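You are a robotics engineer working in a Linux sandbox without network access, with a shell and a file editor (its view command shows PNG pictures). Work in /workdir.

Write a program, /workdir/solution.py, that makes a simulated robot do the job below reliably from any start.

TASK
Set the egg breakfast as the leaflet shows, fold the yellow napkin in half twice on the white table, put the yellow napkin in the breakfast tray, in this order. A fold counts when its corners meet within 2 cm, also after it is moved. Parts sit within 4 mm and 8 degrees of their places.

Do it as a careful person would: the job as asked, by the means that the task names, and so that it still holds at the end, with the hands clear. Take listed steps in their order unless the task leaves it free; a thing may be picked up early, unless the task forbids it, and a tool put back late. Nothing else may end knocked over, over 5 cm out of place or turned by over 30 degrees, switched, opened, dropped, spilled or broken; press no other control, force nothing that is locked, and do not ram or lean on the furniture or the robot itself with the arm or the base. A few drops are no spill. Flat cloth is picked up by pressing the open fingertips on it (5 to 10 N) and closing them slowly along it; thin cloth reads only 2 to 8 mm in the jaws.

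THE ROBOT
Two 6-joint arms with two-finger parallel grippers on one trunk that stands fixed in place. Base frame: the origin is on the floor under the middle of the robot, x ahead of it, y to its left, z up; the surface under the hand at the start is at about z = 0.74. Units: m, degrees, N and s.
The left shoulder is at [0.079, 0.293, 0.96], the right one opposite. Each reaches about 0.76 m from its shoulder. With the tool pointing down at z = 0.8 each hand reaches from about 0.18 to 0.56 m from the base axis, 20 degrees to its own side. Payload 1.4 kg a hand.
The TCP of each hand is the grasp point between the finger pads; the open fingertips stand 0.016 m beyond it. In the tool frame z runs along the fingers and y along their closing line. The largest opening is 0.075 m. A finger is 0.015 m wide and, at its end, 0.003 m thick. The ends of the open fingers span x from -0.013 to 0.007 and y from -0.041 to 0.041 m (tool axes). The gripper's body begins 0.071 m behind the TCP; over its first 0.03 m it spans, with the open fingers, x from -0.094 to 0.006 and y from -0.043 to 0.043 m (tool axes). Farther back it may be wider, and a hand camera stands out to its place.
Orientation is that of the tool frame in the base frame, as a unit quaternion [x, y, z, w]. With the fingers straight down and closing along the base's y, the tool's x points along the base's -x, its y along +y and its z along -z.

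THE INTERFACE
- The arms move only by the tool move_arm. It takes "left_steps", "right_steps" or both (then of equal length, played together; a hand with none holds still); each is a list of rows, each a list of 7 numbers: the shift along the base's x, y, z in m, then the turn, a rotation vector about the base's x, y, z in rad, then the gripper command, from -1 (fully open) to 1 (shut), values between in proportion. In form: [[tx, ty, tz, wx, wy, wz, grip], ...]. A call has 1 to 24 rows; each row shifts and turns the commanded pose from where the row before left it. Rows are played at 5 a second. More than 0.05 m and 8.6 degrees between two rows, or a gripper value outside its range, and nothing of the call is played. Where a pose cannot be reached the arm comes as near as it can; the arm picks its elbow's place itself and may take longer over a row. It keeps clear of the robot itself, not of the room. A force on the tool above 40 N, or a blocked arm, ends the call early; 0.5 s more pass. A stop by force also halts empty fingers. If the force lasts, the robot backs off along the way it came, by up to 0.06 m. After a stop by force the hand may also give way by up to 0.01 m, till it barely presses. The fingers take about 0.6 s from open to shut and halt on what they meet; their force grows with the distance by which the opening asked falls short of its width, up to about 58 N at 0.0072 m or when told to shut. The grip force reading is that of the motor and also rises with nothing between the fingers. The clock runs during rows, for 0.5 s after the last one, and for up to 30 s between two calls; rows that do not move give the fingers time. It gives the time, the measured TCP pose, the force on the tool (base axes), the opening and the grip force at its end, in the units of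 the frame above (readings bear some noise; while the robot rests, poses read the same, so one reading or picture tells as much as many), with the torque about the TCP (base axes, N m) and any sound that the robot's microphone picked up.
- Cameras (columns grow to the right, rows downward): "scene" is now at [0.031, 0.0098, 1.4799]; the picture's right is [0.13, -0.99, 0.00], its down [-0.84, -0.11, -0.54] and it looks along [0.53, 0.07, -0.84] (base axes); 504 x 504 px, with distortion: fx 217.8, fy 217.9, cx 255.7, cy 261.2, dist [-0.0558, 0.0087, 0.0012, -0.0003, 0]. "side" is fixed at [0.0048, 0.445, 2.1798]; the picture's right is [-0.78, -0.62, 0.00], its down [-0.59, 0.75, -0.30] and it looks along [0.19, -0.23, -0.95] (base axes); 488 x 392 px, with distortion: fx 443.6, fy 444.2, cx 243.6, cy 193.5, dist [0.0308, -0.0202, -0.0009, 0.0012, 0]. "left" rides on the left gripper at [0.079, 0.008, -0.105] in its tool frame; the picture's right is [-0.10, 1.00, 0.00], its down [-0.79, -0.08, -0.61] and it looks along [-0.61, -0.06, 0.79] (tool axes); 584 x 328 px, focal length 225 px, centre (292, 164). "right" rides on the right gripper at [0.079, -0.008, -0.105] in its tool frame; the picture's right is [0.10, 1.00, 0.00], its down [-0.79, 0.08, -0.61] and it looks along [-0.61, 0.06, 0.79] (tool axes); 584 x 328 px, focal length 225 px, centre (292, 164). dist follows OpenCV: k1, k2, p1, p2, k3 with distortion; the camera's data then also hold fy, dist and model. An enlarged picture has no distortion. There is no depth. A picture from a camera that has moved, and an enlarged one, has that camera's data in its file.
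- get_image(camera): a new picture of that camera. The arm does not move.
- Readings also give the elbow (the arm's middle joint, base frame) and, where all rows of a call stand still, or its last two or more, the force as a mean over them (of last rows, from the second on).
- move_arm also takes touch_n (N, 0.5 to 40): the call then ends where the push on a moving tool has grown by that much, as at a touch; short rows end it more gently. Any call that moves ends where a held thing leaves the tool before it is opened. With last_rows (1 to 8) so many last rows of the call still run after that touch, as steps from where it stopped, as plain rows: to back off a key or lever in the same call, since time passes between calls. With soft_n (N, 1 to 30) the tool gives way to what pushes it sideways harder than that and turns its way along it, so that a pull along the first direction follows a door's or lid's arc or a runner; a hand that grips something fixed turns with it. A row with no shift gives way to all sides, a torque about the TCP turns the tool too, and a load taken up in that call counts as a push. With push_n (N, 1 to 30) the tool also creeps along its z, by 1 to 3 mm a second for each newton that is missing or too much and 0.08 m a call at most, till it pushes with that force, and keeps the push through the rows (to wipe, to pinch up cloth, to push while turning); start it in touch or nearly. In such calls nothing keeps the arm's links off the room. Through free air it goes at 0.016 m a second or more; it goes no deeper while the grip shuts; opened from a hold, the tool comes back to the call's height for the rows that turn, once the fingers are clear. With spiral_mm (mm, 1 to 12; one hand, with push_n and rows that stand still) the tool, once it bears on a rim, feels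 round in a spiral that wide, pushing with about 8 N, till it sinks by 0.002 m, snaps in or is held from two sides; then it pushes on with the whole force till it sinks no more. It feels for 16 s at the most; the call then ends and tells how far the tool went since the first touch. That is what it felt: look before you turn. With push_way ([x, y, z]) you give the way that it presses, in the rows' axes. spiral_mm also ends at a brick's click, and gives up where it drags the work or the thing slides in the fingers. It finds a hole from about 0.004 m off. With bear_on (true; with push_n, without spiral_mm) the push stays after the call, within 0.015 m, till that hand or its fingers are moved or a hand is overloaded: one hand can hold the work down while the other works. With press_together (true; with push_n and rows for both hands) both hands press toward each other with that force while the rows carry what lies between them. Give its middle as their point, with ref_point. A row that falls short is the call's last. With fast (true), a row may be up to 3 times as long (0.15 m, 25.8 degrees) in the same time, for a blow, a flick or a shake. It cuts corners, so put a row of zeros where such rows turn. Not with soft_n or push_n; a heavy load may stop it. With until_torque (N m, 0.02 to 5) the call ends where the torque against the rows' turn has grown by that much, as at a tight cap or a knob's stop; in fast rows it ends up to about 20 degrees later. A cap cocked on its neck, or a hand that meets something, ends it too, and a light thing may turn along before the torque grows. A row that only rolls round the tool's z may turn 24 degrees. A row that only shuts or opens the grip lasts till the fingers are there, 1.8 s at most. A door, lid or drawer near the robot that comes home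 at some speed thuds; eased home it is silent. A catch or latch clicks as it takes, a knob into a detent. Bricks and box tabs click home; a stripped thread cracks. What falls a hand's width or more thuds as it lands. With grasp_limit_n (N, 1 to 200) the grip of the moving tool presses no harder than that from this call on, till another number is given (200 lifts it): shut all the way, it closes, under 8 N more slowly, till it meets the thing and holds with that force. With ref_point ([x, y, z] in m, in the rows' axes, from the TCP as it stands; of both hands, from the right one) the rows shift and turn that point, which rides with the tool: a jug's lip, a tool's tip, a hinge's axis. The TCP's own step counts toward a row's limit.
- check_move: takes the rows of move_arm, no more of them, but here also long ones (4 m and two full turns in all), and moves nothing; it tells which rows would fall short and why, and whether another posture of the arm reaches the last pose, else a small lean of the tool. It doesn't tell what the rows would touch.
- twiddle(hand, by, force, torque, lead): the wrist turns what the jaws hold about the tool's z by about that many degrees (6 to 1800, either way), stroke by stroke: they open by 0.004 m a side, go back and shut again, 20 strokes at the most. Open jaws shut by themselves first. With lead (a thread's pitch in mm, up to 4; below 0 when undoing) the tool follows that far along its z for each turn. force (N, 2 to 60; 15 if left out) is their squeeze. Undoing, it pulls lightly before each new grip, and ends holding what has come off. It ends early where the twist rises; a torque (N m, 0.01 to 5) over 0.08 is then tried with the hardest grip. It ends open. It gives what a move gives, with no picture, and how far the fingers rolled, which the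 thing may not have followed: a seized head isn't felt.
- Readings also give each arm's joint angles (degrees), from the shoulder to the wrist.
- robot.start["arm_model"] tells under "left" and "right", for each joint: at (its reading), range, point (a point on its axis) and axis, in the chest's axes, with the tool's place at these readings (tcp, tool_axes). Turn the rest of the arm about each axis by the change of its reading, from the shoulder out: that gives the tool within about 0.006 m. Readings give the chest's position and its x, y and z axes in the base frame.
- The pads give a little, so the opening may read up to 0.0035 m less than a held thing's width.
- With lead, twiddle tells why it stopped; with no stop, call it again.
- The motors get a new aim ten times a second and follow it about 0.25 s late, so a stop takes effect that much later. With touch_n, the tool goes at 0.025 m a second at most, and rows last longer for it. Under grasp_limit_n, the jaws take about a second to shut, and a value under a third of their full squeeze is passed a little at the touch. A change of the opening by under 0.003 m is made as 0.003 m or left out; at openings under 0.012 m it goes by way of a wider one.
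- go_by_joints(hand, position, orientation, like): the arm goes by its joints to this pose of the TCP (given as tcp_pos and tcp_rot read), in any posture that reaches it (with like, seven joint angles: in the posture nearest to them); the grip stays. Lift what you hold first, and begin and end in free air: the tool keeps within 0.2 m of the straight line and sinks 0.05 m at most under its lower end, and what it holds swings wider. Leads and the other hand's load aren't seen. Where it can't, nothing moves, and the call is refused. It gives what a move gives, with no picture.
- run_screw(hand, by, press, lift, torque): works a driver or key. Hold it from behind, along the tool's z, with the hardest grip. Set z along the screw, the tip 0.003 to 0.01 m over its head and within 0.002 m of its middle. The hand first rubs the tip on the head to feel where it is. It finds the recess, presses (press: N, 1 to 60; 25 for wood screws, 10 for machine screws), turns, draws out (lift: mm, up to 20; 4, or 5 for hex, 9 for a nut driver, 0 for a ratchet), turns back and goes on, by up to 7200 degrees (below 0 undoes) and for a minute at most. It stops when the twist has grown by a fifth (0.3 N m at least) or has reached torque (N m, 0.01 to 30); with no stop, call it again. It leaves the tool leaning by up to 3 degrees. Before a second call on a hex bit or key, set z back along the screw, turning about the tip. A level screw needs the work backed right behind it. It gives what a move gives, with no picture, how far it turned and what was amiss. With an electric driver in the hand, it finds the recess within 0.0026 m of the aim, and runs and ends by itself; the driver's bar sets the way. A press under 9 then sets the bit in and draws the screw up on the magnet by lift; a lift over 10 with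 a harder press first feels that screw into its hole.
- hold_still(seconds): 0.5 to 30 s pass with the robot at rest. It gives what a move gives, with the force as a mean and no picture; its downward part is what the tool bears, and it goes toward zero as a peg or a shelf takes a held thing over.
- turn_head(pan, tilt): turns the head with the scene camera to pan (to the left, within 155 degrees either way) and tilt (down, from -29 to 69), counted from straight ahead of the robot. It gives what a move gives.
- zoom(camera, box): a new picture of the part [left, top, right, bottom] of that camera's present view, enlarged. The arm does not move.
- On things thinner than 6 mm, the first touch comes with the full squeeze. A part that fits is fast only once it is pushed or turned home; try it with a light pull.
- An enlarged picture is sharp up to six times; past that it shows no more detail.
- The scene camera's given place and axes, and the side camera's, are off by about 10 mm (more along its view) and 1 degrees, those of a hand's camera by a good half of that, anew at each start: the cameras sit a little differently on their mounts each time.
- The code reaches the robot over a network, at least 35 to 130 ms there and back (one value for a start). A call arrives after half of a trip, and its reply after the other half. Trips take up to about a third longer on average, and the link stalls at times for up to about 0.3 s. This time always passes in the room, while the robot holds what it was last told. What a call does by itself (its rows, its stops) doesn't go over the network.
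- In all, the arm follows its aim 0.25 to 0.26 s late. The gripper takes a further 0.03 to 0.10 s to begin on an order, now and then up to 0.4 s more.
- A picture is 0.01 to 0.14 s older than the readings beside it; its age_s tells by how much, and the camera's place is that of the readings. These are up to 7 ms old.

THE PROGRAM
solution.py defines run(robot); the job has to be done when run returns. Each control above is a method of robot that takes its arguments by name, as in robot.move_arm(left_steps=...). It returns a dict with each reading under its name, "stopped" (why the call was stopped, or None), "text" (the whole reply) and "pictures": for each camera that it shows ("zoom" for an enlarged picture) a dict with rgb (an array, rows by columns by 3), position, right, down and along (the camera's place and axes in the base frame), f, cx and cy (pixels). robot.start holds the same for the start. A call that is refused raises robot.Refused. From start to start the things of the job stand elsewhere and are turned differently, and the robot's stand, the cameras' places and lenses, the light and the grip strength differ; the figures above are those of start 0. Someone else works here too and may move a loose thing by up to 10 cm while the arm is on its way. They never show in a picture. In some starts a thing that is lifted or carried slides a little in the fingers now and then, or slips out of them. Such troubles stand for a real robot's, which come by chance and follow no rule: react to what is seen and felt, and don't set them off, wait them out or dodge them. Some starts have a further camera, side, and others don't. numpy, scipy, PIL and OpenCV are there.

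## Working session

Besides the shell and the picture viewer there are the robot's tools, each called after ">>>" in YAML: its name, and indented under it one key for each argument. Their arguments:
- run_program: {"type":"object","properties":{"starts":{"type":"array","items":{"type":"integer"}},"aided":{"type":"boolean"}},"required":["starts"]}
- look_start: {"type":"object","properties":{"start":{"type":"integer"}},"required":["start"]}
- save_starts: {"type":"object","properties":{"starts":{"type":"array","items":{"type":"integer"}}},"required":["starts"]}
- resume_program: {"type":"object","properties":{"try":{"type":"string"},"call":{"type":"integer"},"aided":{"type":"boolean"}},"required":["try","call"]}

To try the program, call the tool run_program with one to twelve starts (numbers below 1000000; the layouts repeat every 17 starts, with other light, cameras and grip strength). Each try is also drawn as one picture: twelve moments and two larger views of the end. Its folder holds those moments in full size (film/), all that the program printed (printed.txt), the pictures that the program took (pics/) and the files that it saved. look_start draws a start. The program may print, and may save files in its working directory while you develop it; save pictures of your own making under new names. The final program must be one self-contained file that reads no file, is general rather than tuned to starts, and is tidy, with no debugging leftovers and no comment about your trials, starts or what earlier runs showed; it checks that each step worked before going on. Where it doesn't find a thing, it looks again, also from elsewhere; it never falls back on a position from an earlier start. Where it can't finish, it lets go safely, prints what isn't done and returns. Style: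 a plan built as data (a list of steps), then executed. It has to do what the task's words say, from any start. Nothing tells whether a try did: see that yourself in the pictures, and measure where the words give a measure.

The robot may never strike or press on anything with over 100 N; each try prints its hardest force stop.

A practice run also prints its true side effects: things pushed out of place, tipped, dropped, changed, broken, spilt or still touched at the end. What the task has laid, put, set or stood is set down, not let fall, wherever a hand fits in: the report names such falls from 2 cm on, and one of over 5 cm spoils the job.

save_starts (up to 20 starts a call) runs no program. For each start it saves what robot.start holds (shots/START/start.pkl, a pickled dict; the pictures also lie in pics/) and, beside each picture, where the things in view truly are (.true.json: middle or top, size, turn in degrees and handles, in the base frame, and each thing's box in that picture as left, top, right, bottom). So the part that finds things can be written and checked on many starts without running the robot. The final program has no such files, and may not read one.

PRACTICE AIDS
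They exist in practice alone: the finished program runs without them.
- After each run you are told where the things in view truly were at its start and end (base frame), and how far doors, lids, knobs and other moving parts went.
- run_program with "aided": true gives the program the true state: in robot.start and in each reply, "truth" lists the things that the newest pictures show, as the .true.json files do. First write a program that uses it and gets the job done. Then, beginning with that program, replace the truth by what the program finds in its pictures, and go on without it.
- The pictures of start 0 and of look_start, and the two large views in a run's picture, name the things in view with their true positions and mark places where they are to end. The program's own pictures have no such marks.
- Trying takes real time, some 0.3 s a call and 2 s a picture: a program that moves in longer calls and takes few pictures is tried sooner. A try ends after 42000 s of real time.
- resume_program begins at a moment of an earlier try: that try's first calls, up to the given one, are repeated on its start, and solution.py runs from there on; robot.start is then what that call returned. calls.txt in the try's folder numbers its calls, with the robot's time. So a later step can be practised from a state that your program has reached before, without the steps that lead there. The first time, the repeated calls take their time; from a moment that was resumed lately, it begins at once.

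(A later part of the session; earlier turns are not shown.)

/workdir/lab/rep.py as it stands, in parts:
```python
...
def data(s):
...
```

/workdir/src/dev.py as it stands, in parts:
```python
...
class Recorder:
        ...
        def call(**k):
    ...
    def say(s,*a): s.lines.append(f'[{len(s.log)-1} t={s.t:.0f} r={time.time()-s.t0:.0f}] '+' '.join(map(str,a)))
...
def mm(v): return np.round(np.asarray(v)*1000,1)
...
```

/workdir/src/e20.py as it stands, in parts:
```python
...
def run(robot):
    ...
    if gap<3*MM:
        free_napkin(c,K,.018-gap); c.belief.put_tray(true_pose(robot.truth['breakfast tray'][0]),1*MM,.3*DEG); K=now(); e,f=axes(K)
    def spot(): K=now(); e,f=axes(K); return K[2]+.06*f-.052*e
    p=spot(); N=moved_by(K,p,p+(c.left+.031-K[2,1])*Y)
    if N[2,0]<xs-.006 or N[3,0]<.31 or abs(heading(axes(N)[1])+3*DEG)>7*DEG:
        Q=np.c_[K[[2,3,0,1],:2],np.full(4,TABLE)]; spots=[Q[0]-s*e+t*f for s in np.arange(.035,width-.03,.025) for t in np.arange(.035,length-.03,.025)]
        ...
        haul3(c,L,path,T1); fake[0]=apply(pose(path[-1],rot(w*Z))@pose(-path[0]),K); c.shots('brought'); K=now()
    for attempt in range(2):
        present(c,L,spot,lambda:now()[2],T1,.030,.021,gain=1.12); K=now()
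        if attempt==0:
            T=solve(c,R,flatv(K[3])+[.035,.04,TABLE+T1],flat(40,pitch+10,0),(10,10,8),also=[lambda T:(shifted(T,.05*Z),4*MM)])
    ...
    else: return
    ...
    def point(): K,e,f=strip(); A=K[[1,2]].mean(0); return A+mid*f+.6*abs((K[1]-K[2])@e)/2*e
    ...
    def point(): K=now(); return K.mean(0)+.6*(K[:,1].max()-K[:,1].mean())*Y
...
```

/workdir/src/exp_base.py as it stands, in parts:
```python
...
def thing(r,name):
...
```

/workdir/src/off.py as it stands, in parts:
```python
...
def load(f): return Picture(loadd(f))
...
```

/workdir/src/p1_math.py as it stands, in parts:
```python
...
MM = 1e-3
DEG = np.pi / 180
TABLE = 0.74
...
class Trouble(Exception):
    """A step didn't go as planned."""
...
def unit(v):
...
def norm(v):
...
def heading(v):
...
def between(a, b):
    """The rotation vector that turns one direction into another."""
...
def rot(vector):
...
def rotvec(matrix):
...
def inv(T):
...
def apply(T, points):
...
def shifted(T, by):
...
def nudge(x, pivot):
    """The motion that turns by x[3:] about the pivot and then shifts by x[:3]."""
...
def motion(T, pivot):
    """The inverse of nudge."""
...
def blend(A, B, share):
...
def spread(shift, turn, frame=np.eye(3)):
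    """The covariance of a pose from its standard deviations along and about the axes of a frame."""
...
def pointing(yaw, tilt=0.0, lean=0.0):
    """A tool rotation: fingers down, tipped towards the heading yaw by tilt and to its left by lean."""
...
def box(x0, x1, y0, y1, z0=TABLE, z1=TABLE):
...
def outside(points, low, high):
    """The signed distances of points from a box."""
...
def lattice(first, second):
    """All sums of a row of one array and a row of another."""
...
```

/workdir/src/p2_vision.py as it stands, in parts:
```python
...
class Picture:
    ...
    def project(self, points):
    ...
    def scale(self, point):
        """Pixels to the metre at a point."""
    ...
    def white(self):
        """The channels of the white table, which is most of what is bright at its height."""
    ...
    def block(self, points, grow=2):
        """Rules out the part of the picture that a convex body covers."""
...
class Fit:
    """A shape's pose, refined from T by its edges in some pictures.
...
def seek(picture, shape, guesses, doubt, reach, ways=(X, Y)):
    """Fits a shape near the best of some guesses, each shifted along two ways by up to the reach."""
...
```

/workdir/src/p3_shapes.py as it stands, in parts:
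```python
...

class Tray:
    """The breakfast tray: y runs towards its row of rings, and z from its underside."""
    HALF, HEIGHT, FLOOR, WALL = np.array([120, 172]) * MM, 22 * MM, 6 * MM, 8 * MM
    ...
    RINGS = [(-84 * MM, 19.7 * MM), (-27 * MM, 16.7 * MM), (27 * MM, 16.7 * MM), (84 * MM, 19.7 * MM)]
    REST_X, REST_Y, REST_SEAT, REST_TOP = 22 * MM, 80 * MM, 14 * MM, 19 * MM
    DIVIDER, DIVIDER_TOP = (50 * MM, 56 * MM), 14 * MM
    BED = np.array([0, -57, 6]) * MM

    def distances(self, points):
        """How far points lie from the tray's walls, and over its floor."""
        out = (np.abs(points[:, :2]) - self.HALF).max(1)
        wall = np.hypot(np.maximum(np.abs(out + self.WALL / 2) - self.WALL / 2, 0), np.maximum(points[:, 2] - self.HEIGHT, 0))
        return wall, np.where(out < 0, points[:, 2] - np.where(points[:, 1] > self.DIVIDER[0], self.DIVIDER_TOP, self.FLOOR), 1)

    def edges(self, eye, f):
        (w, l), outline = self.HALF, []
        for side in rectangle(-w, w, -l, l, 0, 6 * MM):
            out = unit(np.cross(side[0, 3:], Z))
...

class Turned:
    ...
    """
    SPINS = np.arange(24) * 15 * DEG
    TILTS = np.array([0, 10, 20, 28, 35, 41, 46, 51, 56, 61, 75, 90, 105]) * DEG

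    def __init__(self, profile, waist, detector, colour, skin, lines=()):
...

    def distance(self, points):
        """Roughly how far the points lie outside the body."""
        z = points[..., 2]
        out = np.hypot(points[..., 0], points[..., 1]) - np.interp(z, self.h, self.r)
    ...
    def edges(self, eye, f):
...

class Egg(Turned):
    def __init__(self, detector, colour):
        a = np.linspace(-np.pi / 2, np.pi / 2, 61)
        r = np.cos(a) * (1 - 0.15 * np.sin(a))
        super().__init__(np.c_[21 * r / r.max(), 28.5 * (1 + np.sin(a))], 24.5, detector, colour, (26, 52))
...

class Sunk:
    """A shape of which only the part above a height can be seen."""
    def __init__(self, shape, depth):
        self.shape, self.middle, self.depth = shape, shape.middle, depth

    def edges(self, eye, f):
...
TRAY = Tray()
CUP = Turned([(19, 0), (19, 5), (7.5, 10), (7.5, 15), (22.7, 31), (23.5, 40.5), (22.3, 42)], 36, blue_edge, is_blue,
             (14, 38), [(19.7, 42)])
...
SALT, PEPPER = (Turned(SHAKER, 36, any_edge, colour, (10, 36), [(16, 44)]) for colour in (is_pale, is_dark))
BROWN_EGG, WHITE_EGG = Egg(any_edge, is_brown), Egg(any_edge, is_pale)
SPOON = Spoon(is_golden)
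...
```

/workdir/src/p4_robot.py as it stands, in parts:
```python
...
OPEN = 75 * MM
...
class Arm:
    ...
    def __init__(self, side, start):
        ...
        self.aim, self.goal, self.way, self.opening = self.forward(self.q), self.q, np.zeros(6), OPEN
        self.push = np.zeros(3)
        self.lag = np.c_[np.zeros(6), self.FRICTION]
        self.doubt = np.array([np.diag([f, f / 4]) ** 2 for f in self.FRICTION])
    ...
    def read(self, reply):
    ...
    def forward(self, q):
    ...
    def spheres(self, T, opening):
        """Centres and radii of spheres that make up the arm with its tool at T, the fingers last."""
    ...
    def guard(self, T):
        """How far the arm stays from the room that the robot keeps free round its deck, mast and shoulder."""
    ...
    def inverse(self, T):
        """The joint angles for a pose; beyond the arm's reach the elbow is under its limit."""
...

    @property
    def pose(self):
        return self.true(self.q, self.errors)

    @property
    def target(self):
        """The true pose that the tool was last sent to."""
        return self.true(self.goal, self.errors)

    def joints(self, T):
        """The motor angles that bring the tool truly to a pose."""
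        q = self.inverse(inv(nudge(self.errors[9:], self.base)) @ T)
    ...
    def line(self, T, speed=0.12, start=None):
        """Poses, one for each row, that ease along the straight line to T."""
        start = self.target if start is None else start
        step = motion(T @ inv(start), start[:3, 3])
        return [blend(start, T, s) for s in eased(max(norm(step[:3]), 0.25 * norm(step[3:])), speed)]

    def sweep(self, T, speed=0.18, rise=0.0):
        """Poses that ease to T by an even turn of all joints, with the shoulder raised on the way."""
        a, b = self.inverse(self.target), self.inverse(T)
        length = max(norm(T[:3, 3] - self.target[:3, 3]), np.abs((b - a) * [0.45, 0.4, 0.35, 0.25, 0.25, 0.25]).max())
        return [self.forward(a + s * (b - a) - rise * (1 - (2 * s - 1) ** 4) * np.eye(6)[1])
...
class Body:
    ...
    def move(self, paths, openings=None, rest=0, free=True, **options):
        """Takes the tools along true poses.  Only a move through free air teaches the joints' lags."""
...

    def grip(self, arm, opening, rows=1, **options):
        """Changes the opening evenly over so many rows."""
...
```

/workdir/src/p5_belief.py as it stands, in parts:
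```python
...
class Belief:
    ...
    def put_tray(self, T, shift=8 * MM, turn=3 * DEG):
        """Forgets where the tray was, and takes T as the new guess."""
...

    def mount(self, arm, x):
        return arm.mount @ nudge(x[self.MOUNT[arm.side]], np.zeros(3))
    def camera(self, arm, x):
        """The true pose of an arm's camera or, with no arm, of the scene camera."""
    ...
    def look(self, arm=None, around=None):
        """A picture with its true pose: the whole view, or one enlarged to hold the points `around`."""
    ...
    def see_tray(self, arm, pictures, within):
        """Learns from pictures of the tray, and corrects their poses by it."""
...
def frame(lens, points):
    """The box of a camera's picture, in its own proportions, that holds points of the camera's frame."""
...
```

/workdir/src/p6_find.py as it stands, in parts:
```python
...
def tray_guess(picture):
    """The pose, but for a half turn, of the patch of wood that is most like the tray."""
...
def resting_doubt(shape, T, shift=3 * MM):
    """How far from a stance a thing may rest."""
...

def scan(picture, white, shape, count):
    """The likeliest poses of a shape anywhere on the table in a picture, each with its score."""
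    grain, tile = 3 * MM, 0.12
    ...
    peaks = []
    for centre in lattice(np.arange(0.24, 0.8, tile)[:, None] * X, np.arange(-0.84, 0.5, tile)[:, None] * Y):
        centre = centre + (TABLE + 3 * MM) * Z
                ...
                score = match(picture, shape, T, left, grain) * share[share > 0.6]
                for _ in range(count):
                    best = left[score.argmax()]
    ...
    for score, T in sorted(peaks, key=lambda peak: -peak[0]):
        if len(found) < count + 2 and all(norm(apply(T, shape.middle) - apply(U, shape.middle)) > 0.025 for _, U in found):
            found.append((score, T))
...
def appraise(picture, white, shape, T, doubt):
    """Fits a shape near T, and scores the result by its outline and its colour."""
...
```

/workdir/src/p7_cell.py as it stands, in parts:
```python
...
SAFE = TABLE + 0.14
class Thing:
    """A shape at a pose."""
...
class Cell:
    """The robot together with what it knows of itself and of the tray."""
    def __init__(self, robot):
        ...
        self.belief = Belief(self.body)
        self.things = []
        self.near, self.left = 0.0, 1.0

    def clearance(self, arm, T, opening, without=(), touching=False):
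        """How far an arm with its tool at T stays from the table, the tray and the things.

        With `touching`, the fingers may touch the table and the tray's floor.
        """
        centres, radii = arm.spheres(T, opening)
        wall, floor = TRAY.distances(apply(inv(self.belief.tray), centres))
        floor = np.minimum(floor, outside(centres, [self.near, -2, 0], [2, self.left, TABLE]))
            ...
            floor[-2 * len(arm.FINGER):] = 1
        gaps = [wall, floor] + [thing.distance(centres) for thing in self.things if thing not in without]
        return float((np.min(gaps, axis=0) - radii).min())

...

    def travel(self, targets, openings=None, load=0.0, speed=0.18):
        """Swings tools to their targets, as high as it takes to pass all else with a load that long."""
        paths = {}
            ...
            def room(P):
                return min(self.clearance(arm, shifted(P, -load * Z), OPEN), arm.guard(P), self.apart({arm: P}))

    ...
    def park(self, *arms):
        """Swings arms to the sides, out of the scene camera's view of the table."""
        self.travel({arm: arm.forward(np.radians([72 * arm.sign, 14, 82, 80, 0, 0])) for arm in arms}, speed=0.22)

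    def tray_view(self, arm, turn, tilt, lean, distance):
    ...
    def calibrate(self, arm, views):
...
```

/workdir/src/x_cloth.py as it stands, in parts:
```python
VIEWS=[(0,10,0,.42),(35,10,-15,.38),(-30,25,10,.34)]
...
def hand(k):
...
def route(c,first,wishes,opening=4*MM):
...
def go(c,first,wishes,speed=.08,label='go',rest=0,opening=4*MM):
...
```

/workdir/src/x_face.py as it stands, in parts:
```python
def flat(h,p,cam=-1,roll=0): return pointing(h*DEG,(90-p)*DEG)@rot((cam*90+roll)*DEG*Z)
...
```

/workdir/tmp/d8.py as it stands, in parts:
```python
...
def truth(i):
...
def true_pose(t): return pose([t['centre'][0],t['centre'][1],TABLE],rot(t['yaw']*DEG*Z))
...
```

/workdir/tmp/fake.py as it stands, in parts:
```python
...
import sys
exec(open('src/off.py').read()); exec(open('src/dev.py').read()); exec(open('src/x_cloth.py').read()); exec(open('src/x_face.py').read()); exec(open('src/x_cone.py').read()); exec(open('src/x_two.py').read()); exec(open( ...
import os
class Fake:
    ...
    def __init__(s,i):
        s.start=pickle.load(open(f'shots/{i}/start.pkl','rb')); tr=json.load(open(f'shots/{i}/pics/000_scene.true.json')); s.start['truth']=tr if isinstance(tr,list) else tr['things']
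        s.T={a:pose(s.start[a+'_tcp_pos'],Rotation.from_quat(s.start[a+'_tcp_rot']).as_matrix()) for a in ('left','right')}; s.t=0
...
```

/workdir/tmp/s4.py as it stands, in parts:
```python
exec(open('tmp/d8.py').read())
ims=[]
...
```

```bash
cd /workdir && python3 - <<'E'
s=open('src/p3_shapes.py').read()
a=s.index("    def distances(self, points):"); b=s.index("    def edges(self, eye, f):\n        (w, l)")
s=s[:a]+'''    def distances(self, points):
        """How far points lie from the tray's walls and fittings, and over its floor."""
        folded = np.c_[np.abs(points[:, 0]), points[:, 1:]]
        out = (np.abs(points[:, :2]) - self.HALF).max(1)
        wall = np.hypot(np.maximum(np.abs(out + self.WALL / 2) - self.WALL / 2, 0), np.maximum(points[:, 2] - self.HEIGHT, 0))
        fittings = outside(folded[:, None], self.FITTINGS[:, :3], self.FITTINGS[:, 3:]).min(1)
        return np.minimum(wall, fittings), np.where(out < 0, points[:, 2] - self.FLOOR, 1)

'''+s[b:]
s=s.replace('''    REST_X, REST_Y, REST_SEAT, REST_TOP = 22 * MM, 80 * MM, 14 * MM, 19 * MM
    DIVIDER, DIVIDER_TOP = (50 * MM, 56 * MM), 14 * MM
''','''    FITTINGS = np.array([[0, 50, 0, 112, 56, 14], [18, 68, 0, 26, 92, 19], [0, 110, 0, 108, 158, 12]]) * MM
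''')
s=s.replace('''    SPINS = np.arange(24) * 15 * DEG
    TILTS = np.array([0, 10, 20, 28, 35, 41, 46, 51, 56, 61, 75, 90, 105]) * DEG
''','''    PAD = np.array([0, 0, 8]) * MM
''')
s=s.replace('''    def distance(self, points):
        """Roughly how far the points lie outside the body."""''','''    def holds(self):
        """Poses of the tool that grips it, in its own frame, each with a cost."""
        tilts = np.array([0, 10, 20, 28, 35, 41, 46, 51, 56, 61, 75, 90, 105]) * DEG
        return [(held_at(self.waist, pointing(0, tilt), self.PAD), min(abs(tilt - 0.5) / 0.3, 2) ** 2) for tilt in tilts]

    def turns(self, T, placing):
        """The poses that are as good as T, each with a cost."""
        axis = T[:3, 2]
        R = rot(heading(axis) * Z) @ rot(np.arccos(np.clip(axis[2], -1, 1)) * Y)
        spins = np.arange(0, 360, 12 if axis[2] > 0.8 else 180) * DEG
        return [(pose(T[:3, 3], R @ rot(spin * Z)), 0) for spin in spins]

    def miss(self, T, goal):
        """The shift and the turn about the foot that take it from T to a pose as good as the goal."""
        return goal[:3, 3] - T[:3, 3], between(T[:3, 2], goal[:3, 2])

    def distance(self, points):
        """Roughly how far the points lie outside the body."""''')
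s=s.replace('''class Egg(Turned):
''','''class Egg(Turned):
    PAD = np.array([1, 0, 10]) * MM

''')
s=s.replace('''    def distance(self, points):
        return np.minimum(outside(''','''    def holds(self):
        return [(held_at(self.waist, pointing(yaw, tilt * DEG), np.array([1, 0, depth]) * MM), (tilt / 25) ** 2 + cost)
                for yaw in (0, np.pi) for tilt in (-24, -12, 0, 12, 24) for depth, cost in ((11.5, 0), (14, 6))]

    def turns(self, T, placing):
        """It may be set down rolled about its handle, as it then settles flat."""
        rolls = np.array([0, -12, 12, -22, 22, -31, 31, -38, 38] if placing else [0])
        return [(T @ nudge(np.r_[0, 0, 0, roll * DEG * X], self.waist), (roll / 15) ** 2) for roll in rolls]

    def miss(self, T, goal):
        return apply(goal, self.waist) - apply(T, self.waist), between(T[:3, 0], goal[:3, 0])

    def distance(self, points):
        return np.minimum(outside(''')
s=s.replace('''class Tray:
''','''def held_at(point, R, spot):
    """The tool pose with rotation R that has a spot of the tool frame at a point."""
    return pose(point - R @ spot, R)


class Tray:
''')
s=s.replace('''class Sunk:''','''class Backdrop:
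    """The leaning wall behind which the leaflet stands."""

    def distance(self, points):
        return 0.2 * points[..., 2] - points[..., 0]


class Sunk:''')
open('src/p3_shapes.py','w').write(s)

s=open('src/p4_robot.py').read()
s=s.replace("        self.push = np.zeros(3)\n","        self.push, self.load = np.zeros(3), None\n")
s=s.replace('''    def sweep(self, T, speed=0.18, rise=0.0):''','''    def sweep(self, T, speed=0.18, rise=0.0, start=None):''')
s=s.replace('''        a, b = self.inverse(self.target), self.inverse(T)
        length = max(norm(T[:3, 3] - self.target[:3, 3]),''','''        start = self.target if start is None else start
        a, b = self.inverse(start), self.inverse(T)
        length = max(norm(T[:3, 3] - start[:3, 3]),''')
s=s.replace('''    def grip(self, arm''','''    def adjust(self, arm, T, speed=0.05, **options):
        """Takes a tool from where it has come to rest to a pose nearby."""
        arm.goal = arm.q
        return self.move({arm: arm.line(T, speed)}, rest=1, **options)

    def grip(self, arm''')
s=s.rstrip('\n')+'''

    def turn_head(self, pan, tilt):
        self.call('turn_head', pan=pan, tilt=tilt)
        self.lenses['scene'] = self.robot.get_image(camera='scene')['pictures']['scene']
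'''
open('src/p4_robot.py','w').write(s)

s=open('src/p7_cell.py').read()
s=s.replace('''    def distance(self, points):
        return self.shape.distance(apply(inv(self.pose), points))
''','''    @property
    def middle(self):
        return apply(self.pose, self.shape.middle)

    @property
    def surface(self):
        return apply(self.pose, self.shape.surface)

    def distance(self, points):
        return self.shape.distance(apply(inv(self.pose), points))
''')
s=s.replace('''        With `touching`, the fingers may touch the table and the tray's floor.
        """
        centres, radii = arm.spheres(T, opening)
''','''        What the hand holds counts too.  With `touching`, the fingers may touch the table and the tray's floor.
        """
        centres, radii = arm.spheres(T, opening)
        if arm.load:
            points = apply(T, arm.load.surface[::2])
            centres, radii = np.vstack([points, centres]), np.r_[np.zeros(len(points)), radii]
''')
s=s.replace("for thing in self.things if thing not in without]","for thing in self.things\n                                if thing.pose is not None and thing not in without]")
s=s.replace('''def travel(self, targets, openings=None, load=0.0, speed=0.18):
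        """Swings tools to their targets, as high as it takes to pass all else with a load that long."""''','''def travel(self, targets, openings=None, speed=0.18):
        """Swings tools to their targets, as high as it takes to pass all else."""''')
s=s.replace("self.clearance(arm, shifted(P, -load * Z), OPEN)","self.clearance(arm, P, OPEN)")
s=s.replace('''        self.travel({arm: arm.forward(np.radians([72 * arm.sign, 14, 82, 80, 0, 0])) for arm in arms}, speed=0.22)
''','''        rests = {arm: np.radians([72 * arm.sign, 14, 82, 80, 0, 0]) for arm in arms}
        away = {arm: arm.forward(q) for arm, q in rests.items() if np.abs(arm.q - q).max() > 10 * DEG}
        if away:
            self.travel(away, speed=0.22)

    def find_tray(self):
        """Finds the tray anywhere on the table, with the head turned if need be."""
        belief = self.belief
        for pan in (None, 0, -25, 25):
            if pan is not None:
                self.body.turn_head(pan, 57)
            whole = belief.look(None, box(0.22, 0.72, -0.6, 0.45))
            self.white, guess = whole.white(), tray_guess(whole)
            if guess is None:
                continue
            picture = self.tray_picture(guess)
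            guess = Fit(TRAY, [picture], guess, spread(10 * MM, np.array([0.5, 0.5, 4]) * DEG), 12 * MM).pose
            both = [Fit(TRAY, [picture], guess @ pose(rotation=rot(turn * Z)), spread(2 * MM, DEG), 3 * MM)
                    for turn in (0, np.pi)]
            belief.put_tray(max(both, key=lambda fit: fit.support).pose, 20 * MM)
            if belief.see_tray(None, [picture], 8 * MM):
                self.backdrop.pose = pose(belief.tray[:3, 3] + (TRAY.HALF[1] + 5 * MM) * X)
                return
        raise Trouble('the breakfast tray is not to be seen')

    def tray_picture(self, T):
        return self.belief.look(None, apply(T, box(-0.145, 0.145, -0.2, 0.2, 0, 0.02)))
''')
s=s.replace("        self.things = []\n","        self.backdrop, self.white = Thing(Backdrop(), None), None\n        self.things = [self.backdrop]\n")
open('src/p7_cell.py','w').write(s)
E
cat > src/p8_parts.py <<'E'

# ---------------------------------------------------------------- setting the parts

class Part(Thing):
    """A thing to be set, with the grip force that it bears and what is known of its pose."""

    def __init__(self, name, shape, squeeze):
        super().__init__(shape, None)
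        self.name, self.squeeze = name, squeeze
        self.doubt, self.score, self.seat, self.mistakes = None, 1.0, None, []


class Seat:
    """A place in the tray's frame.  A part enters it from `rim` above, and `hidden` of its height is then covered."""

    def __init__(self, T, rim, hidden=0.0, play=1.0 * MM):
        self.pose, self.rim, self.hidden, self.play = T, rim, hidden, play


def hover(T):
    """The pose from which the hand looks at a thing, and goes straight to its grip at T."""
    return shifted(T, 25 * MM * Z - 35 * MM * T[:3, 2])


class Setter:
    """Finds the parts, and sets them in the tray with the right hand."""

    def __init__(self, cell, parts):
        self.cell, self.body, self.belief, self.arm = cell, cell.body, cell.belief, cell.body.right
        self.parts, self.view = parts, None
        cell.things += parts

    # ---- seeing

    def veil(self, picture, behind=None):
        """Rules out what the parts cover: all of them, or those that are nearer than one."""
        for part in self.parts:
            if part.pose is not None and part is not behind:
                if behind is None or norm(part.middle - picture.eye) < norm(behind.middle - picture.eye):
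                    picture.block(part.surface, 1.5 * MM * picture.scale(part.middle))

    def survey(self):
        """Brings the tray's and the parts' poses up to date from the scene camera."""
        cell, belief = self.cell, self.belief
        cell.park(*self.body.arms)
        tray = cell.tray_picture(belief.tray)
        self.veil(tray)
        belief.loosen_tray()
        if not belief.see_tray(None, [tray], 8 * MM):
            cell.find_tray()
            tray = cell.tray_picture(belief.tray)
        x, y = belief.tray[:2, 3]
        tray.blocked[:] = 0
        self.views = [tray, belief.look(None, box(x - 0.19, x + 0.2, y - 0.53, y - 0.11, TABLE, TABLE + 0.05))]
        for part in self.parts:
            if part.pose is not None:
                self.confirm(part)
        self.search(self.views)

    def view_of(self, part):
        """The scene picture that has a part nearest its middle."""
        return min(self.views, key=lambda p: np.abs(p.project(part.middle) / p.size - 0.5).max())

    def confirm(self, part):
        """Checks that a part is still where it was seen last; if not, it counts as lost."""
        picture = self.view_of(part)
        shape = Sunk(part.shape, part.seat.hidden) if part.seat else part.shape
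        covered = any(other.seat and norm(other.middle[:2] - part.middle[:2]) < 0.01 and other.middle[2] > part.middle[2]
                      for other in self.parts if other.pose is not None) and part.seat
        if not covered:
            fit = appraise(picture, picture.white() if picture is self.views[1] else self.cell.white, shape, part.pose,
                           part.doubt + spread(1.5 * MM, 1 * DEG))
            if fit.score > min(0.7 * part.score, 0.3 if part.seat else 0.5):
                part.pose, part.doubt = fit.pose, fit.covariance
            else:
                part.pose, part.seat = None, None

    def search(self, pictures):
        """Looks all over the pictures for the parts that are lost, and takes the clearest finds first."""
        lost = [part for part in self.parts if part.pose is None]
        nearest = self.belief.tray[0, 3] - TRAY.HALF[1] - 0.03
        finds = [(fit, shape) for shape in {part.shape for part in lost} for picture in pictures
                 for fit in scan(picture, picture.white() if picture is pictures[-1] else self.cell.white, shape, nearest)]
        for fit, shape in sorted(finds, key=lambda find: -find[0].score):
            part = next((part for part in lost if part.shape is shape and part.pose is None), None)
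            if part and fit.score > 0.35:
                middle = apply(fit.pose, shape.middle)
                taken = [other.middle for other in self.parts if other.pose is not None] + part.mistakes
                if all(norm(middle - place) > 0.03 for place in taken):
                    part.pose, part.doubt, part.score = fit.pose, fit.covariance, fit.score

    def close_up(self, points, margin):
        """An enlarged picture from the hand that holds the points with a margin."""
        return self.belief.look(self.arm, lattice(points[::5], box(*[-margin, margin] * 3)))

    def inspect(self, part):
        """Finds a part again from above it, in the stance that both cameras bear out."""
        picture, scene, shape = self.close_up(part.surface, 15 * MM), self.view_of(part), part.shape
        self.veil(picture, part)
        guesses = [part.pose]
        if isinstance(shape, Egg):
            guesses += [held_at(part.middle, T[:3, :3], shape.middle) for T in shape.stances()]
        afar = [Fit(shape, [scene], T, resting_doubt(shape, T, 5 * MM), 4 * MM, part.middle) for T in guesses]
        afar = sorted(afar, key=lambda fit: -fit.support)[:5]
        near = [seek(picture, shape, [fit.pose], fit.covariance + spread(4 * MM, 1 * DEG), 14 * MM) for fit in afar]
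        _, fit = max(zip(afar, near), key=lambda fits: sum(fit.support - fit.strain / 300 for fit in fits))
        if fit.support < 0.3 or fit.count < 25:
            part.mistakes.append(part.middle)
            part.pose = None
            raise Trouble(f'the {part.name} is not where it was seen')
        part.pose, part.doubt = fit.pose, fit.covariance

    def follow(self, part, reach, shape=None, margin=8 * MM):
        """Fits a standing part anew from the hand's camera, and returns the picture."""
        picture = self.close_up(part.surface, margin)
        self.veil(picture, part)
        fit = seek(picture, shape or part.shape, [part.pose], part.doubt + spread(2 * MM, 1 * DEG), reach)
        if fit.support < 0.25:
            part.pose = None
            raise Trouble(f'the {part.name} is not where it should be')
        part.pose, part.doubt = fit.pose, fit.covariance
        return picture

    def on_tray(self, part, picture):
        """Corrects a part's pose by the tray as it shows in the same picture."""
        before = picture.pose
        self.veil(picture)
        if self.belief.see_tray(self.arm, [picture], 5 * MM):
            part.pose = picture.pose @ inv(before) @ part.pose
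            return True
        return False

    def sight(self, part, seat, first):
        """Sees how the part lies in the fingers, and where that puts it over the tray."""
        arm, shape = self.arm, part.shape
        part.pose = arm.pose @ arm.load.pose
        around = np.vstack([part.surface, apply(self.belief.tray @ seat.pose, box(*[-0.02, 0.02] * 2, 0, 0)).repeat(5, 0)])
        picture, tool = self.close_up(around, 12 * MM), arm.pose
        part.pose = tool @ arm.load.pose
        self.veil(picture, part)
        loose = isinstance(shape, Egg)
        doubt = spread(np.array([2, 0.6, 2]) * MM, np.array([1 + 2 * loose, 2.5, 1 + 2 * loose]) * DEG, tool)
        pad = apply(tool, 9 * MM * Z)
        fit = None if first else seek(picture, shape, [part.pose], doubt, 2 * MM, tool[:3, ::2].T[:2])
        if fit is None or fit.support < 0.75 * part.score:
            guesses = [nudge(np.r_[0, 0, 0, turn * DEG * tool[:3, 1]], pad) @ part.pose for turn in (0, -8, 8, -16, 16)]
            fit = seek(picture, shape, guesses, doubt, 10 * MM, tool[:3, ::2].T[:2])
        if fit.support < 0.25:
            raise Trouble(f'the {part.name} does not show in the fingers')
        part.pose, part.doubt, part.score = fit.pose, fit.covariance, fit.support
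        arm.load.pose = inv(tool) @ fit.pose
        self.on_tray(part, picture)

    # ---- planning

    def opening(self, part):
        return part.shape.width + 14 * MM

    def reach(self, part, T, hold, placing):
        """The best pose of the tool that has this hold on a part at T, and its cost."""
        arm, cell, best = self.arm, self.cell, (np.inf, None)
        without = [part] + [other for other in self.parts if other.seat and norm(other.middle[:2] - T[:2, 3]) < 0.01]
        for turned, cost in part.shape.turns(T, placing):
            U = turned @ hold
            margin = arm.margin(U)
            if margin > 1.5 * DEG and min(arm.margin(hover(U)), arm.margin(shifted(U, 0.04 * Z))) > 1.5 * DEG:
                q = arm.inverse(U)
                cost += (max(0, 12 * DEG - margin) / (4 * DEG)) ** 2 + (q[4] / (40 * DEG)) ** 2 + (q[5] / (70 * DEG)) ** 2
                if cost < best[0]:
                    room = min([cell.clearance(arm, blend(U, hover(U), s), self.opening(part), without)
                                for s in (0, 0.3, 1)] + [arm.guard(P) - 5 * MM for P in (U, hover(U))])
                    cost += (max(0, 9 * MM - room) / (2.5 * MM)) ** 2
                    if room > -1 * MM and cost < best[0]:
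                        best = cost, U
        return best

    def ways(self, part, T, placing):
        """For each hold, what reach gives, with the hold's own cost shared between picking and placing."""
        found = [self.reach(part, T, hold, placing) + (cost,) for hold, cost in part.shape.holds()]
        return [(cost + own / 2, U) for cost, U, own in found]

    def plan(self, part, seat):
        """The tool's poses for picking and placing a part, and the seat.

        A part that can't be brought to its seat in one grip is first laid in the tray's bed, the right way round.
        """
        def cheapest(picks, places):
            return min(((a[0] + b[0], a[1], b[1]) for a, b in zip(picks, places)), key=lambda way: way[0])

        tray = self.belief.tray
        picks, places = self.ways(part, part.pose, False), self.ways(part, tray @ seat.pose, True)
        best = cheapest(picks, places) + (seat,)
        if best[0] > 30:
            stances = part.shape.stances()
            for spot in lattice([-0.05 * X, 0.05 * X], np.array([-0.05, 0.05])[:, None] * Y) + TRAY.BED:
                for stance in stances[len(stances) % 12::len(stances) // 12]:
                    stop = Seat(shifted(stance, spot), 0, play=2 * MM)
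                    later = min(self.reach(part, tray @ stop.pose, hold, False)[0] + cost if U is not None else cost
                                for (hold, _), (cost, U) in zip(part.shape.holds(), places))
                    if later + 10 < best[0]:
                        cost, pick, place = cheapest(picks, self.ways(part, tray @ stop.pose, True))
                        best = min(best, (cost + later + 10, pick, place, stop), key=lambda way: way[0])
        if best[0] == np.inf:
            raise Trouble(f'there is no way to grip the {part.name}')
        return best[1:]

    # ---- doing

    def pick(self, part, seat):
        """Takes a part, and returns the seat and the tool's pose for placing it."""
        arm, body, opening = self.arm, self.body, self.opening(part)
        for _ in range(3):
            above = hover(self.plan(part, seat)[0])
            if norm(arm.target[:3, 3] - above[:3, 3]) > 0.012 or norm(rotvec(above @ inv(arm.target))) > 20 * DEG:
                self.withdraw()
                self.cell.travel({arm: self.raised(above, 0.045)}, {arm: opening})
                body.move({arm: arm.line(above, 0.09)}, rest=1)
                self.inspect(part)
        grip, place, seat = self.plan(part, seat)
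        hold = inv(part.pose) @ grip
        body.move({arm: arm.line(hover(grip), 0.08) + arm.line(blend(grip, hover(grip), 0.15), 0.07, hover(grip))}, rest=1)
        for _ in range(3):
            self.follow(part, 4 * MM)
            grip = held_at(apply(part.pose, part.shape.waist), self.square(part, grip), apply(inv(hold), part.shape.waist))
            if norm(grip[:3, 3] - arm.pose[:3, 3]) < 1.2 * MM:
                break
            body.adjust(arm, grip)
        held = inv(arm.pose) @ part.pose
        body.grip(arm, 0, 2, grasp_limit_n=part.squeeze)
        if not -5 * MM < arm.gap - part.shape.width < 3 * MM:
            raise Trouble(f'the {part.name} is not in the fingers')
        arm.load = Thing(part.shape, shifted(held, -apply(held, part.shape.waist)[1] * Y))
        return seat, place

    def square(self, part, T):
        """The tool's rotation, corrected so that the closing line lies across the part's axis."""
        axis = part.pose[:3, 0 if part.shape is SPOON else 2]
        return rot(between(T[:3, 1], unit(T[:3, 1] - (T[:3, 1] @ axis) * axis))) @ T[:3, :3]

    def raised(self, T, by):
        """A pose that much higher, drawn back as far as it takes to stay in reach."""
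        back = unit((self.arm.base - T[:3, 3]) * [1, 1, 0])
        options = [shifted(T, by * Z + step * back) for step in np.arange(0, 0.05, 0.01)]
        return next((U for U in options if self.arm.margin(U) > 2 * DEG), T)

    def withdraw(self):
        """Lifts the hand clear of the things if it is down among them."""
        arm = self.arm
        if arm.target[2, 3] < SAFE - 0.01:
            self.body.move({arm: arm.line(self.raised(arm.target, SAFE - arm.target[2, 3]), 0.1)})

    def carry(self, part, T):
        """Carries the part to the tool pose T, no higher than it takes to pass all else."""
        arm, routes = self.arm, []
        for height in (0.04, 0.06, 0.085, 0.11):
            lifts = [max(TABLE + height - apply(U, arm.load.surface)[:, 2].min(), least)
                     for U, least in ((arm.target, 0.025), (T, 0))]
            start, end = self.raised(arm.target, lifts[0]), self.raised(T, lifts[1])
            swing = arm.sweep(end, 0.14, start=start)
            room = min(min(self.cell.clearance(arm, U, part.shape.width, [part]), arm.guard(U)) for U in swing)
            routes.append((min(room, 12 * MM), arm.line(start, 0.07) + swing + arm.line(T, 0.08, end)))
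            if room > 12 * MM:
                break
        self.body.move({arm: max(routes, key=lambda route: route[0])[1]}, rest=1)

    def steer(self, part, goal, turning, **options):
        """Moves the hand so that the part comes from where it was just seen to the goal."""
        shift, turn = part.shape.miss(part.pose, goal)
        pivot = apply(part.pose, part.shape.waist if part.shape is SPOON else np.zeros(3))
        self.body.adjust(self.arm, nudge(np.r_[shift, turn * (norm(turn) > turning)], pivot) @ self.arm.pose, **options)

    def place(self, part, seat, T):
        """Lowers the part into its seat while the hand's camera watches both, and lets go."""
        def goal(height, aside=0):
            return shifted(self.belief.tray @ seat.pose, height * Z + aside)

        self.carry(part, shifted(T, (seat.rim + 22 * MM) * Z))
        self.sight(part, seat, True)
        self.steer(part, goal(seat.rim + 7 * MM), 0)
        outward = unit((T[:3, 3] - self.arm.base) * [1, 1, 0])
        for probe in (0, 1, -1, 0, 2, -2):
            ready = goal(seat.rim + 1.5 * MM, 0.7 * probe * MM * outward)
            for _ in range(5):
                self.sight(part, seat, False)
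                shift, turn = part.shape.miss(part.pose, ready)
                if norm(shift[:2]) < 0.6 * seat.play and abs(shift[2]) < 1.2 * MM and norm(turn) < 2.5 * DEG:
                    break
                self.steer(part, ready, 2 * DEG)
            self.steer(part, shifted(ready, -(seat.rim + 1.5 * MM) * Z), np.inf, speed=0.02, free=False)
            sunk = part.pose[2, 3] + (self.arm.pose @ self.arm.load.pose)[2, 3] - self.seen[2, 3] - goal(0)[2, 3]
            if sunk < 2.2 * MM:
                break
            self.body.adjust(self.arm, shifted(self.arm.pose, (seat.rim + 3 * MM - sunk) * Z), free=False)
        part.pose = shifted(part.pose, (goal(0)[2, 3] - part.pose[2, 3]) * Z)
        self.let_go(part)
        part.seat, part.doubt = seat, part.doubt + spread(2 * MM, (8 if part.shape is SPOON else 3) * DEG)
        part.pose = goal(0)
        self.on_tray(part, self.follow(part, 5 * MM, Sunk(part.shape, seat.hidden), 25 * MM))

    def let_go(self, part):
        arm = self.arm
        arm.opening = arm.gap
        self.body.grip(arm, part.shape.width + 10 * MM, 3)
        arm.load, arm.goal = None, arm.q
        self.body.move({arm: arm.line(shifted(arm.pose, 0.012 * Z), 0.04) +
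                        arm.line(hover(arm.pose), 0.07, shifted(arm.pose, 0.012 * Z))}, rest=1, free=False)

    def sits(self, part, seat):
        if part.pose is None or part.seat is not seat:
            return False
        shift, turn = part.shape.miss(part.pose, self.belief.tray @ seat.pose)
        return norm(shift) < 3.2 * MM and norm(turn) < 6 * DEG
E
python3 - <<'E'
s=open('/workdir/src/p8_parts.py').read()
s=s.replace('''            self.steer(part, shifted(ready, -(seat.rim + 1.5 * MM) * Z), np.inf, speed=0.02, free=False)
            sunk = part.pose[2, 3] + (self.arm.pose @ self.arm.load.pose)[2, 3] - self.seen[2, 3] - goal(0)[2, 3]
            if sunk < 2.2 * MM:
                break
            self.body.adjust(self.arm, shifted(self.arm.pose, (seat.rim + 3 * MM - sunk) * Z), free=False)
        part.pose = shifted(part.pose, (goal(0)[2, 3] - part.pose[2, 3]) * Z)
''','''            self.steer(part, shifted(ready, -(seat.rim + 1.5 * MM) * Z), np.inf, speed=0.02, free=False)
            self.sight(part, seat, False, seat.hidden)
            left = -part.shape.miss(part.pose, goal(0))[0][2]
            if left < 2.5 * MM:
                break
            self.body.adjust(self.arm, shifted(self.arm.pose, (seat.rim + 3 * MM - left) * Z), free=False)
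''')
s=s.replace("def sight(self, part, seat, first):","def sight(self, part, seat, first, hidden=-1.0):")
s=s.replace("        arm, shape = self.arm, part.shape\n        part.pose = arm.pose @ arm.load.pose\n","        arm, shape = self.arm, Sunk(part.shape, hidden)\n        part.pose = arm.pose @ arm.load.pose\n")
s=s.replace("loose = isinstance(shape, Egg)","loose = isinstance(part.shape, Egg)")
s=s.replace("if fit is None or fit.support < 0.75 * part.score:","if fit is None or fit.support < 0.7 * part.score:")
open('/workdir/src/p8_parts.py','w').write(s)
s=open('/workdir/src/p6_find.py').read()
s=s.replace("def scan(picture, white, shape, count):","def scan(picture, white, shape, nearest):").replace('''"""The likeliest poses of a shape anywhere on the table in a picture, each with its score."""''','''"""Scored fits of a shape at its likeliest places on the table, from x = nearest on."""''')
s=s.replace("np.arange(0.24, 0.8, tile)","np.arange(nearest + tile / 2, 0.8, tile)").replace("range(count)","range(2)").replace("len(found) < count + 2","len(found) < 4")
open('/workdir/src/p6_find.py','w').write(s)
s=open('/workdir/src/p5_belief.py').read()
s=s.replace('''    def mount(self, arm, x):''','''    def loosen_tray(self):
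        """Allows for the tray having been nudged."""
        self.P[self.TRAY, self.TRAY] += np.diag([1 * MM, 1 * MM, 0.3 * DEG]) ** 2

    def mount(self, arm, x):''')
open('/workdir/src/p5_belief.py','w').write(s)
s=open('/workdir/src/p3_shapes.py').read()
s=s.replace('''self.shape, self.middle, self.depth = shape, shape.middle, depth
''','''self.shape, self.depth = shape, depth
        self.middle, self.core, self.colour = shape.middle, shape.core, shape.colour
''')
open('/workdir/src/p3_shapes.py','w').write(s)
E
cat > src/x_parts.py <<'E'
def ring(k,z=6,rim=6,hidden=7,play=.7): return Seat(pose([TRAY.RINGS[k][0],TRAY.RING_Y,z*MM]),rim*MM,hidden*MM,play*MM)
def job():
    return [(Part('egg cup',CUP,20),ring(0)),(Part('egg cup',CUP,20),ring(3)),(Part('salt shaker',SALT,20),ring(1)),(Part('pepper shaker',PEPPER,20),ring(2)),
      (Part('brown boiled egg',BROWN_EGG,10),ring(0,32,4,19,2)),(Part('white boiled egg',WHITE_EGG,10),ring(3,32,4,19,2)),(Part('wooden egg spoon',SPOON,15),Seat(pose([0,.08,.014]),5*MM,-1,1.6*MM))]
def nearest_truth(robot,part):
    return min(robot.truth[part.name],key=lambda t:norm(np.array(t['centre'])-part.middle))
def tilt_of(T): return np.arccos(np.clip(T[2,2],-1,1))/DEG
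def versus(robot,c,part):
    """estimate and truth in the tray frame"""
    if part.pose is None: return 'none'
    t=nearest_truth(robot,part); tr=apply(inv(true_pose(robot.truth['breakfast tray'][0])),t['centre']); es=apply(inv(c.belief.tray),part.middle)
    return f"err{mm(es-tr).tolist()} tilt {tilt_of(part.pose):.0f}/{t['tilt']}"
def spy(robot,c,S):
    robot.data=[]; look=c.belief.look; R=c.body.right; S.fits=[]; S.label=''
    def keep(*k):
        p=look(*k); robot.data.append(dict(call=len(robot.log)-1,label=S.label,camera=p.pose,tool=R.pose,gap=R.gap,tray=c.belief.tray,parts=[(q.name,q.pose,q.seat is not None) for q in S.parts],truth=dict(robot.truth),hand=k[0] is not None)); return p
    c.belief.look=keep; g=globals(); seek0=g['seek']
    def seek1(*a,**k): f=seek0(*a,**k); S.fits.append(f); return f
    g['seek']=seek1; see=c.belief.see_tray
    def see1(*a): S.trayfit=see(*a); return S.trayfit
    c.belief.see_tray=see1
    def wrap_(name):
        f=getattr(S,name)
        def h(part,*a,**k):
            S.fits=[]; S.trayfit=None; S.label=name+' '+part.name; n=len(robot.data)
            try: return f(part,*a,**k)
            finally:
                if len(robot.data)>n: robot.data[-1].update(result=part.pose,load=R.load and R.load.pose,part=part.name)
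                more=''
                if name=='sight' and part.pose is not None:
                    sh,tu=part.shape.miss(part.pose,c.belief.tray@a[0].pose); more=f'off{mm(-sh).tolist()} {norm(tu)/DEG:.1f}d held{mm(apply(R.load.pose,part.shape.waist)).tolist()} F{R.force[2]}'
                if name=='follow' and part.pose is not None: more=f'tool{mm(apply(inv(R.pose),apply(part.pose,part.shape.waist))).tolist()}'
                robot.say(' ',name,[round(x.support,2) for x in S.fits],'T%.2f'%S.trayfit.support if S.trayfit else '',versus(robot,c,part),more)
        setattr(S,name,h)
    for n in ('inspect','follow','sight','on_tray'): wrap_(n)
E
cat > src/e21.py <<'E'
@recorded
def run(robot):
    c=Cell(robot); L,R=c.body.arms; J=job(); S=Setter(c,[p for p,s in J]); spy(robot,c,S); b=c.belief
    c.park(L,R); c.find_tray(); T=true_pose(robot.truth['breakfast tray'][0]); robot.say('tray',mm(motion(b.tray@inv(T),T[:3,3])))
    x,y=b.tray[:2,3]; b.look(None,box(x+.2,x+.3,y-.27,y+.27,TABLE,TABLE+.26))
    robot.say('calib',c.calibrate(R,VIEWS),'tray',mm(motion(b.tray@inv(T),T[:3,3])))
    def survey():
        S.label='survey'; S.withdraw(); S.survey(); bad=[]
        for p in S.parts:
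            e=None if p.pose is None else norm(np.array(nearest_truth(robot,p)['centre'])-p.middle)
            if e is None or e>.02:
                ts=robot.truth[p.name]; t=max(ts,key=lambda t:min([norm(np.array(t['centre'])-q.middle) for q in S.parts if q is not p and q.pose is not None])); bad.append((p.name,e and round(e*1e3)))
                p.pose=pose(np.array(t['centre'])-p.shape.middle,rot(t['yaw']*DEG*Z)); p.doubt=spread(3*MM,2*DEG)
        robot.say('survey',[(round(p.score,2),int(1e3*norm(np.array(nearest_truth(robot,p)['centre'])-p.middle)),int(tilt_of(p.pose)),'S'*bool(p.seat)) for p in S.parts],'WRONG' if bad else '',bad or '')
    survey()
    for part,seat in J:
        for attempt in range(3):
            try:
                robot.say('==',part.name); part.seat=None; s,T=S.pick(part,seat); robot.say('picked gap',mm(R.gap),'tilt',round(tilt_of(R.pose@pose(rotation=rot(np.pi*X)))),'q',(R.q/DEG).round().tolist(),'place q',(R.joints(T)/DEG).round().tolist(),'via' if s is not seat else '')
                S.place(part,s,T)
            except Trouble as e:
                robot.say('TROUBLE',e)
                if R.load or R.opening==0: S.let_go(part)
                part.pose=None
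            survey(); t=nearest_truth(robot,part); robot.say('RESULT',part.name,S.sits(part,seat),mm(apply(inv(true_pose(robot.truth['breakfast tray'][0])),t['centre'])-apply(seat.pose,part.shape.middle)).tolist(),t['tilt'],round(t['yaw']-robot.truth['breakfast tray'][0]['yaw']),'tray',robot.truth['breakfast tray'][0]['centre'][:2])
            if S.sits(part,seat) or (part.seat is seat and attempt>0): break
E
cat > tmp/pl.py <<'E'
# plan check for all layouts
exec(open('tmp/d8.py').read()); exec(open('src/dev.py').read()); exec(open('src/x_parts.py').read())
for i in map(int,sys.argv[1:]):
    class R_: start=pickle.load(open(f'shots/{i}/start.pkl','rb'))
    c=Cell(R_); J=job(); S=Setter(c,[p for p,s in J]); tr=truth(i); c.belief.put_tray(true_pose([x for x in tr if x['name']=='breakfast tray'][0])); c.backdrop.pose=pose(c.belief.tray[:3,3]+.177*X); used=[]
    for p in S.parts:
        t=[x for x in tr if x['name']==p.name and x not in used][0]; used.append(t); Rm=rot(t['yaw']*DEG*Z)@rot(t['tilt']*DEG*Y); p.pose=held_at(np.array(t['centre']),Rm,p.shape.middle)
    out=[]; t0=time.time(); a=S.arm
    for p,s in J:
        for k in range(2):
            try: g,U,s2=S.plan(p,s)
            except Trouble as e: out.append('NONE'); break
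            hold=inv(p.pose)@g; tau=np.arccos(-hold[2,2])/DEG
            out.append(f"{'via' if s2 is not s else ''}t{tau:.0f} m{a.margin(g)/DEG:.0f},{a.margin(U)/DEG:.0f} c{c.clearance(a,g,S.opening(p),[p])*1e3:.0f},{c.clearance(a,U,S.opening(p),[p])*1e3:.0f}"+(f" roll{np.arcsin(U[2,1])/DEG:.0f}" if p.shape is SPOON else ''))
            p.pose=c.belief.tray@s2.pose; p.seat=s2
            if s2 is s: break
    print(i,round(time.time()-t0),' | '.join(out))
E
python3 tmp/pl.py 0 1 2 3 4 5 6 7 8 9 10 11 12 13 14 15 16
```

```text
0 5 t41 m20,21 c30,11 | t28 m41,43 c26,10 | t35 m67,28 c18,10 | t28 m65,27 c30,8 | t41 m44,21 c16,6 | t28 m54,42 c25,6 | t24 m29,20 c10,5 roll0
1 5 t35 m31,15 c9,10 | t28 m38,50 c30,10 | t35 m67,38 c20,9 | t28 m57,34 c16,11 | t35 m49,14 c24,6 | t28 m39,49 c17,6 | t24 m22,31 c10,5 roll0
2 5 t41 m67,29 c26,10 | t35 m42,30 c30,10 | t41 m63,26 c22,11 | t35 m49,26 c30,6 | t41 m57,28 c12,6 | t35 m61,29 c24,6 | t0 m45,20 c11,3 roll12
3 4 t41 m36,19 c13,10 | t35 m51,32 c26,10 | t41 m59,26 c22,10 | t41 m58,20 c16,7 | t41 m33,18 c20,6 | t35 m64,31 c24,6 | t12 m24,21 c11,3 roll-12
4 7 t35 m18,52 c30,11 | t28 m27,70 c26,10 | t28 m67,50 c13,9 | t28 m68,60 c12,10 | t28 m48,35 c17,6 | t28 m45,67 c25,6 | t12 m24,39 c11,6 roll0
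5 4 t35 m28,26 c9,10 | t28 m37,40 c30,10 | t28 m60,12 c22,10 | t28 m58,24 c30,10 | t35 m62,25 c16,6 | t28 m56,38 c25,6 | t0 m37,9 c11,4 roll0
6 5 t28 m70,26 c26,10 | t28 m34,48 c30,10 | t28 m55,31 c21,10 | t28 m49,36 c30,9 | t28 m65,25 c25,6 | t28 m48,46 c17,6 | t12 m41,10 c11,6 roll0
7 5 t28 m64,22 c16,10 | t28 m37,46 c30,10 | t28 m57,31 c23,9 | t28 m54,37 c22,8 | t28 m61,20 c12,6 | t28 m58,46 c25,6 | t12 m14,26 c11,6 roll0
8 5 t46 m16,18 c9,11 | t28 m36,22 c30,10 | t41 m60,26 c21,10 | t35 m70,20 c30,9 | viat75 m26,32 c16,14 | t61 m19,48 c11,6 | t28 m54,21 c25,6 | t24 m10,31 c10,2 roll-12
9 3 t41 m44,12 c15,10 | t35 m49,33 c30,10 | t41 m54,26 c22,9 | t41 m51,25 c30,6 | t41 m37,11 c16,6 | t35 m68,32 c16,6 | t12 m15,16 c11,3 roll-12
10 4 t35 m46,18 c18,10 | t28 m68,18 c26,10 | t35 m44,22 c22,9 | t35 m34,12 c21,9 | t35 m48,17 c16,6 | t28 m69,16 c21,6 | t0 m46,18 c11,3 roll12
11 3 t28 m28,28 c15,10 | t28 m28,63 c30,10 | t28 m67,43 c23,10 | t28 m69,52 c22,9 | t28 m27,27 c17,6 | t28 m44,62 c17,6 | t12 m19,34 c11,6 roll0
12 4 t35 m27,35 c21,10 | t28 m51,51 c26,10 | t35 m67,46 c22,9 | t28 m53,37 c27,11 | t35 m52,34 c24,6 | t28 m42,50 c21,6 | t12 m16,24 c11,6 roll0
13 5 t20 m27,16 c31,11 | t28 m52,31 c26,11 | t28 m65,14 c22,13 | t28 m67,21 c30,13 | t20 m50,17 c17,6 | t28 m43,32 c25,6 | t12 m24,45 c11,6 roll0
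14 5 t28 m36,24 c13,10 | t28 m62,49 c26,12 | t28 m57,31 c23,9 | t28 m56,39 c30,10 | viat75 m25,25 c10,14 | t61 m14,13 c10,6 | t28 m44,50 c17,6 | t12 m29,51 c11,6 roll0
15 5 t28 m21,50 c30,10 | t28 m29,68 c26,10 | t35 m52,70 c22,9 | t28 m64,62 c30,11 | t28 m50,49 c17,6 | t28 m39,68 c25,6 | t12 m11,42 c11,6 roll0
16 3 t28 m53,23 c29,10 | t28 m57,37 c26,10 | t35 m63,41 c22,8 | t28 m42,20 c30,10 | t28 m70,22 c13,6 | t28 m63,36 c25,6 | t12 m46,16 c11,6 roll0
```

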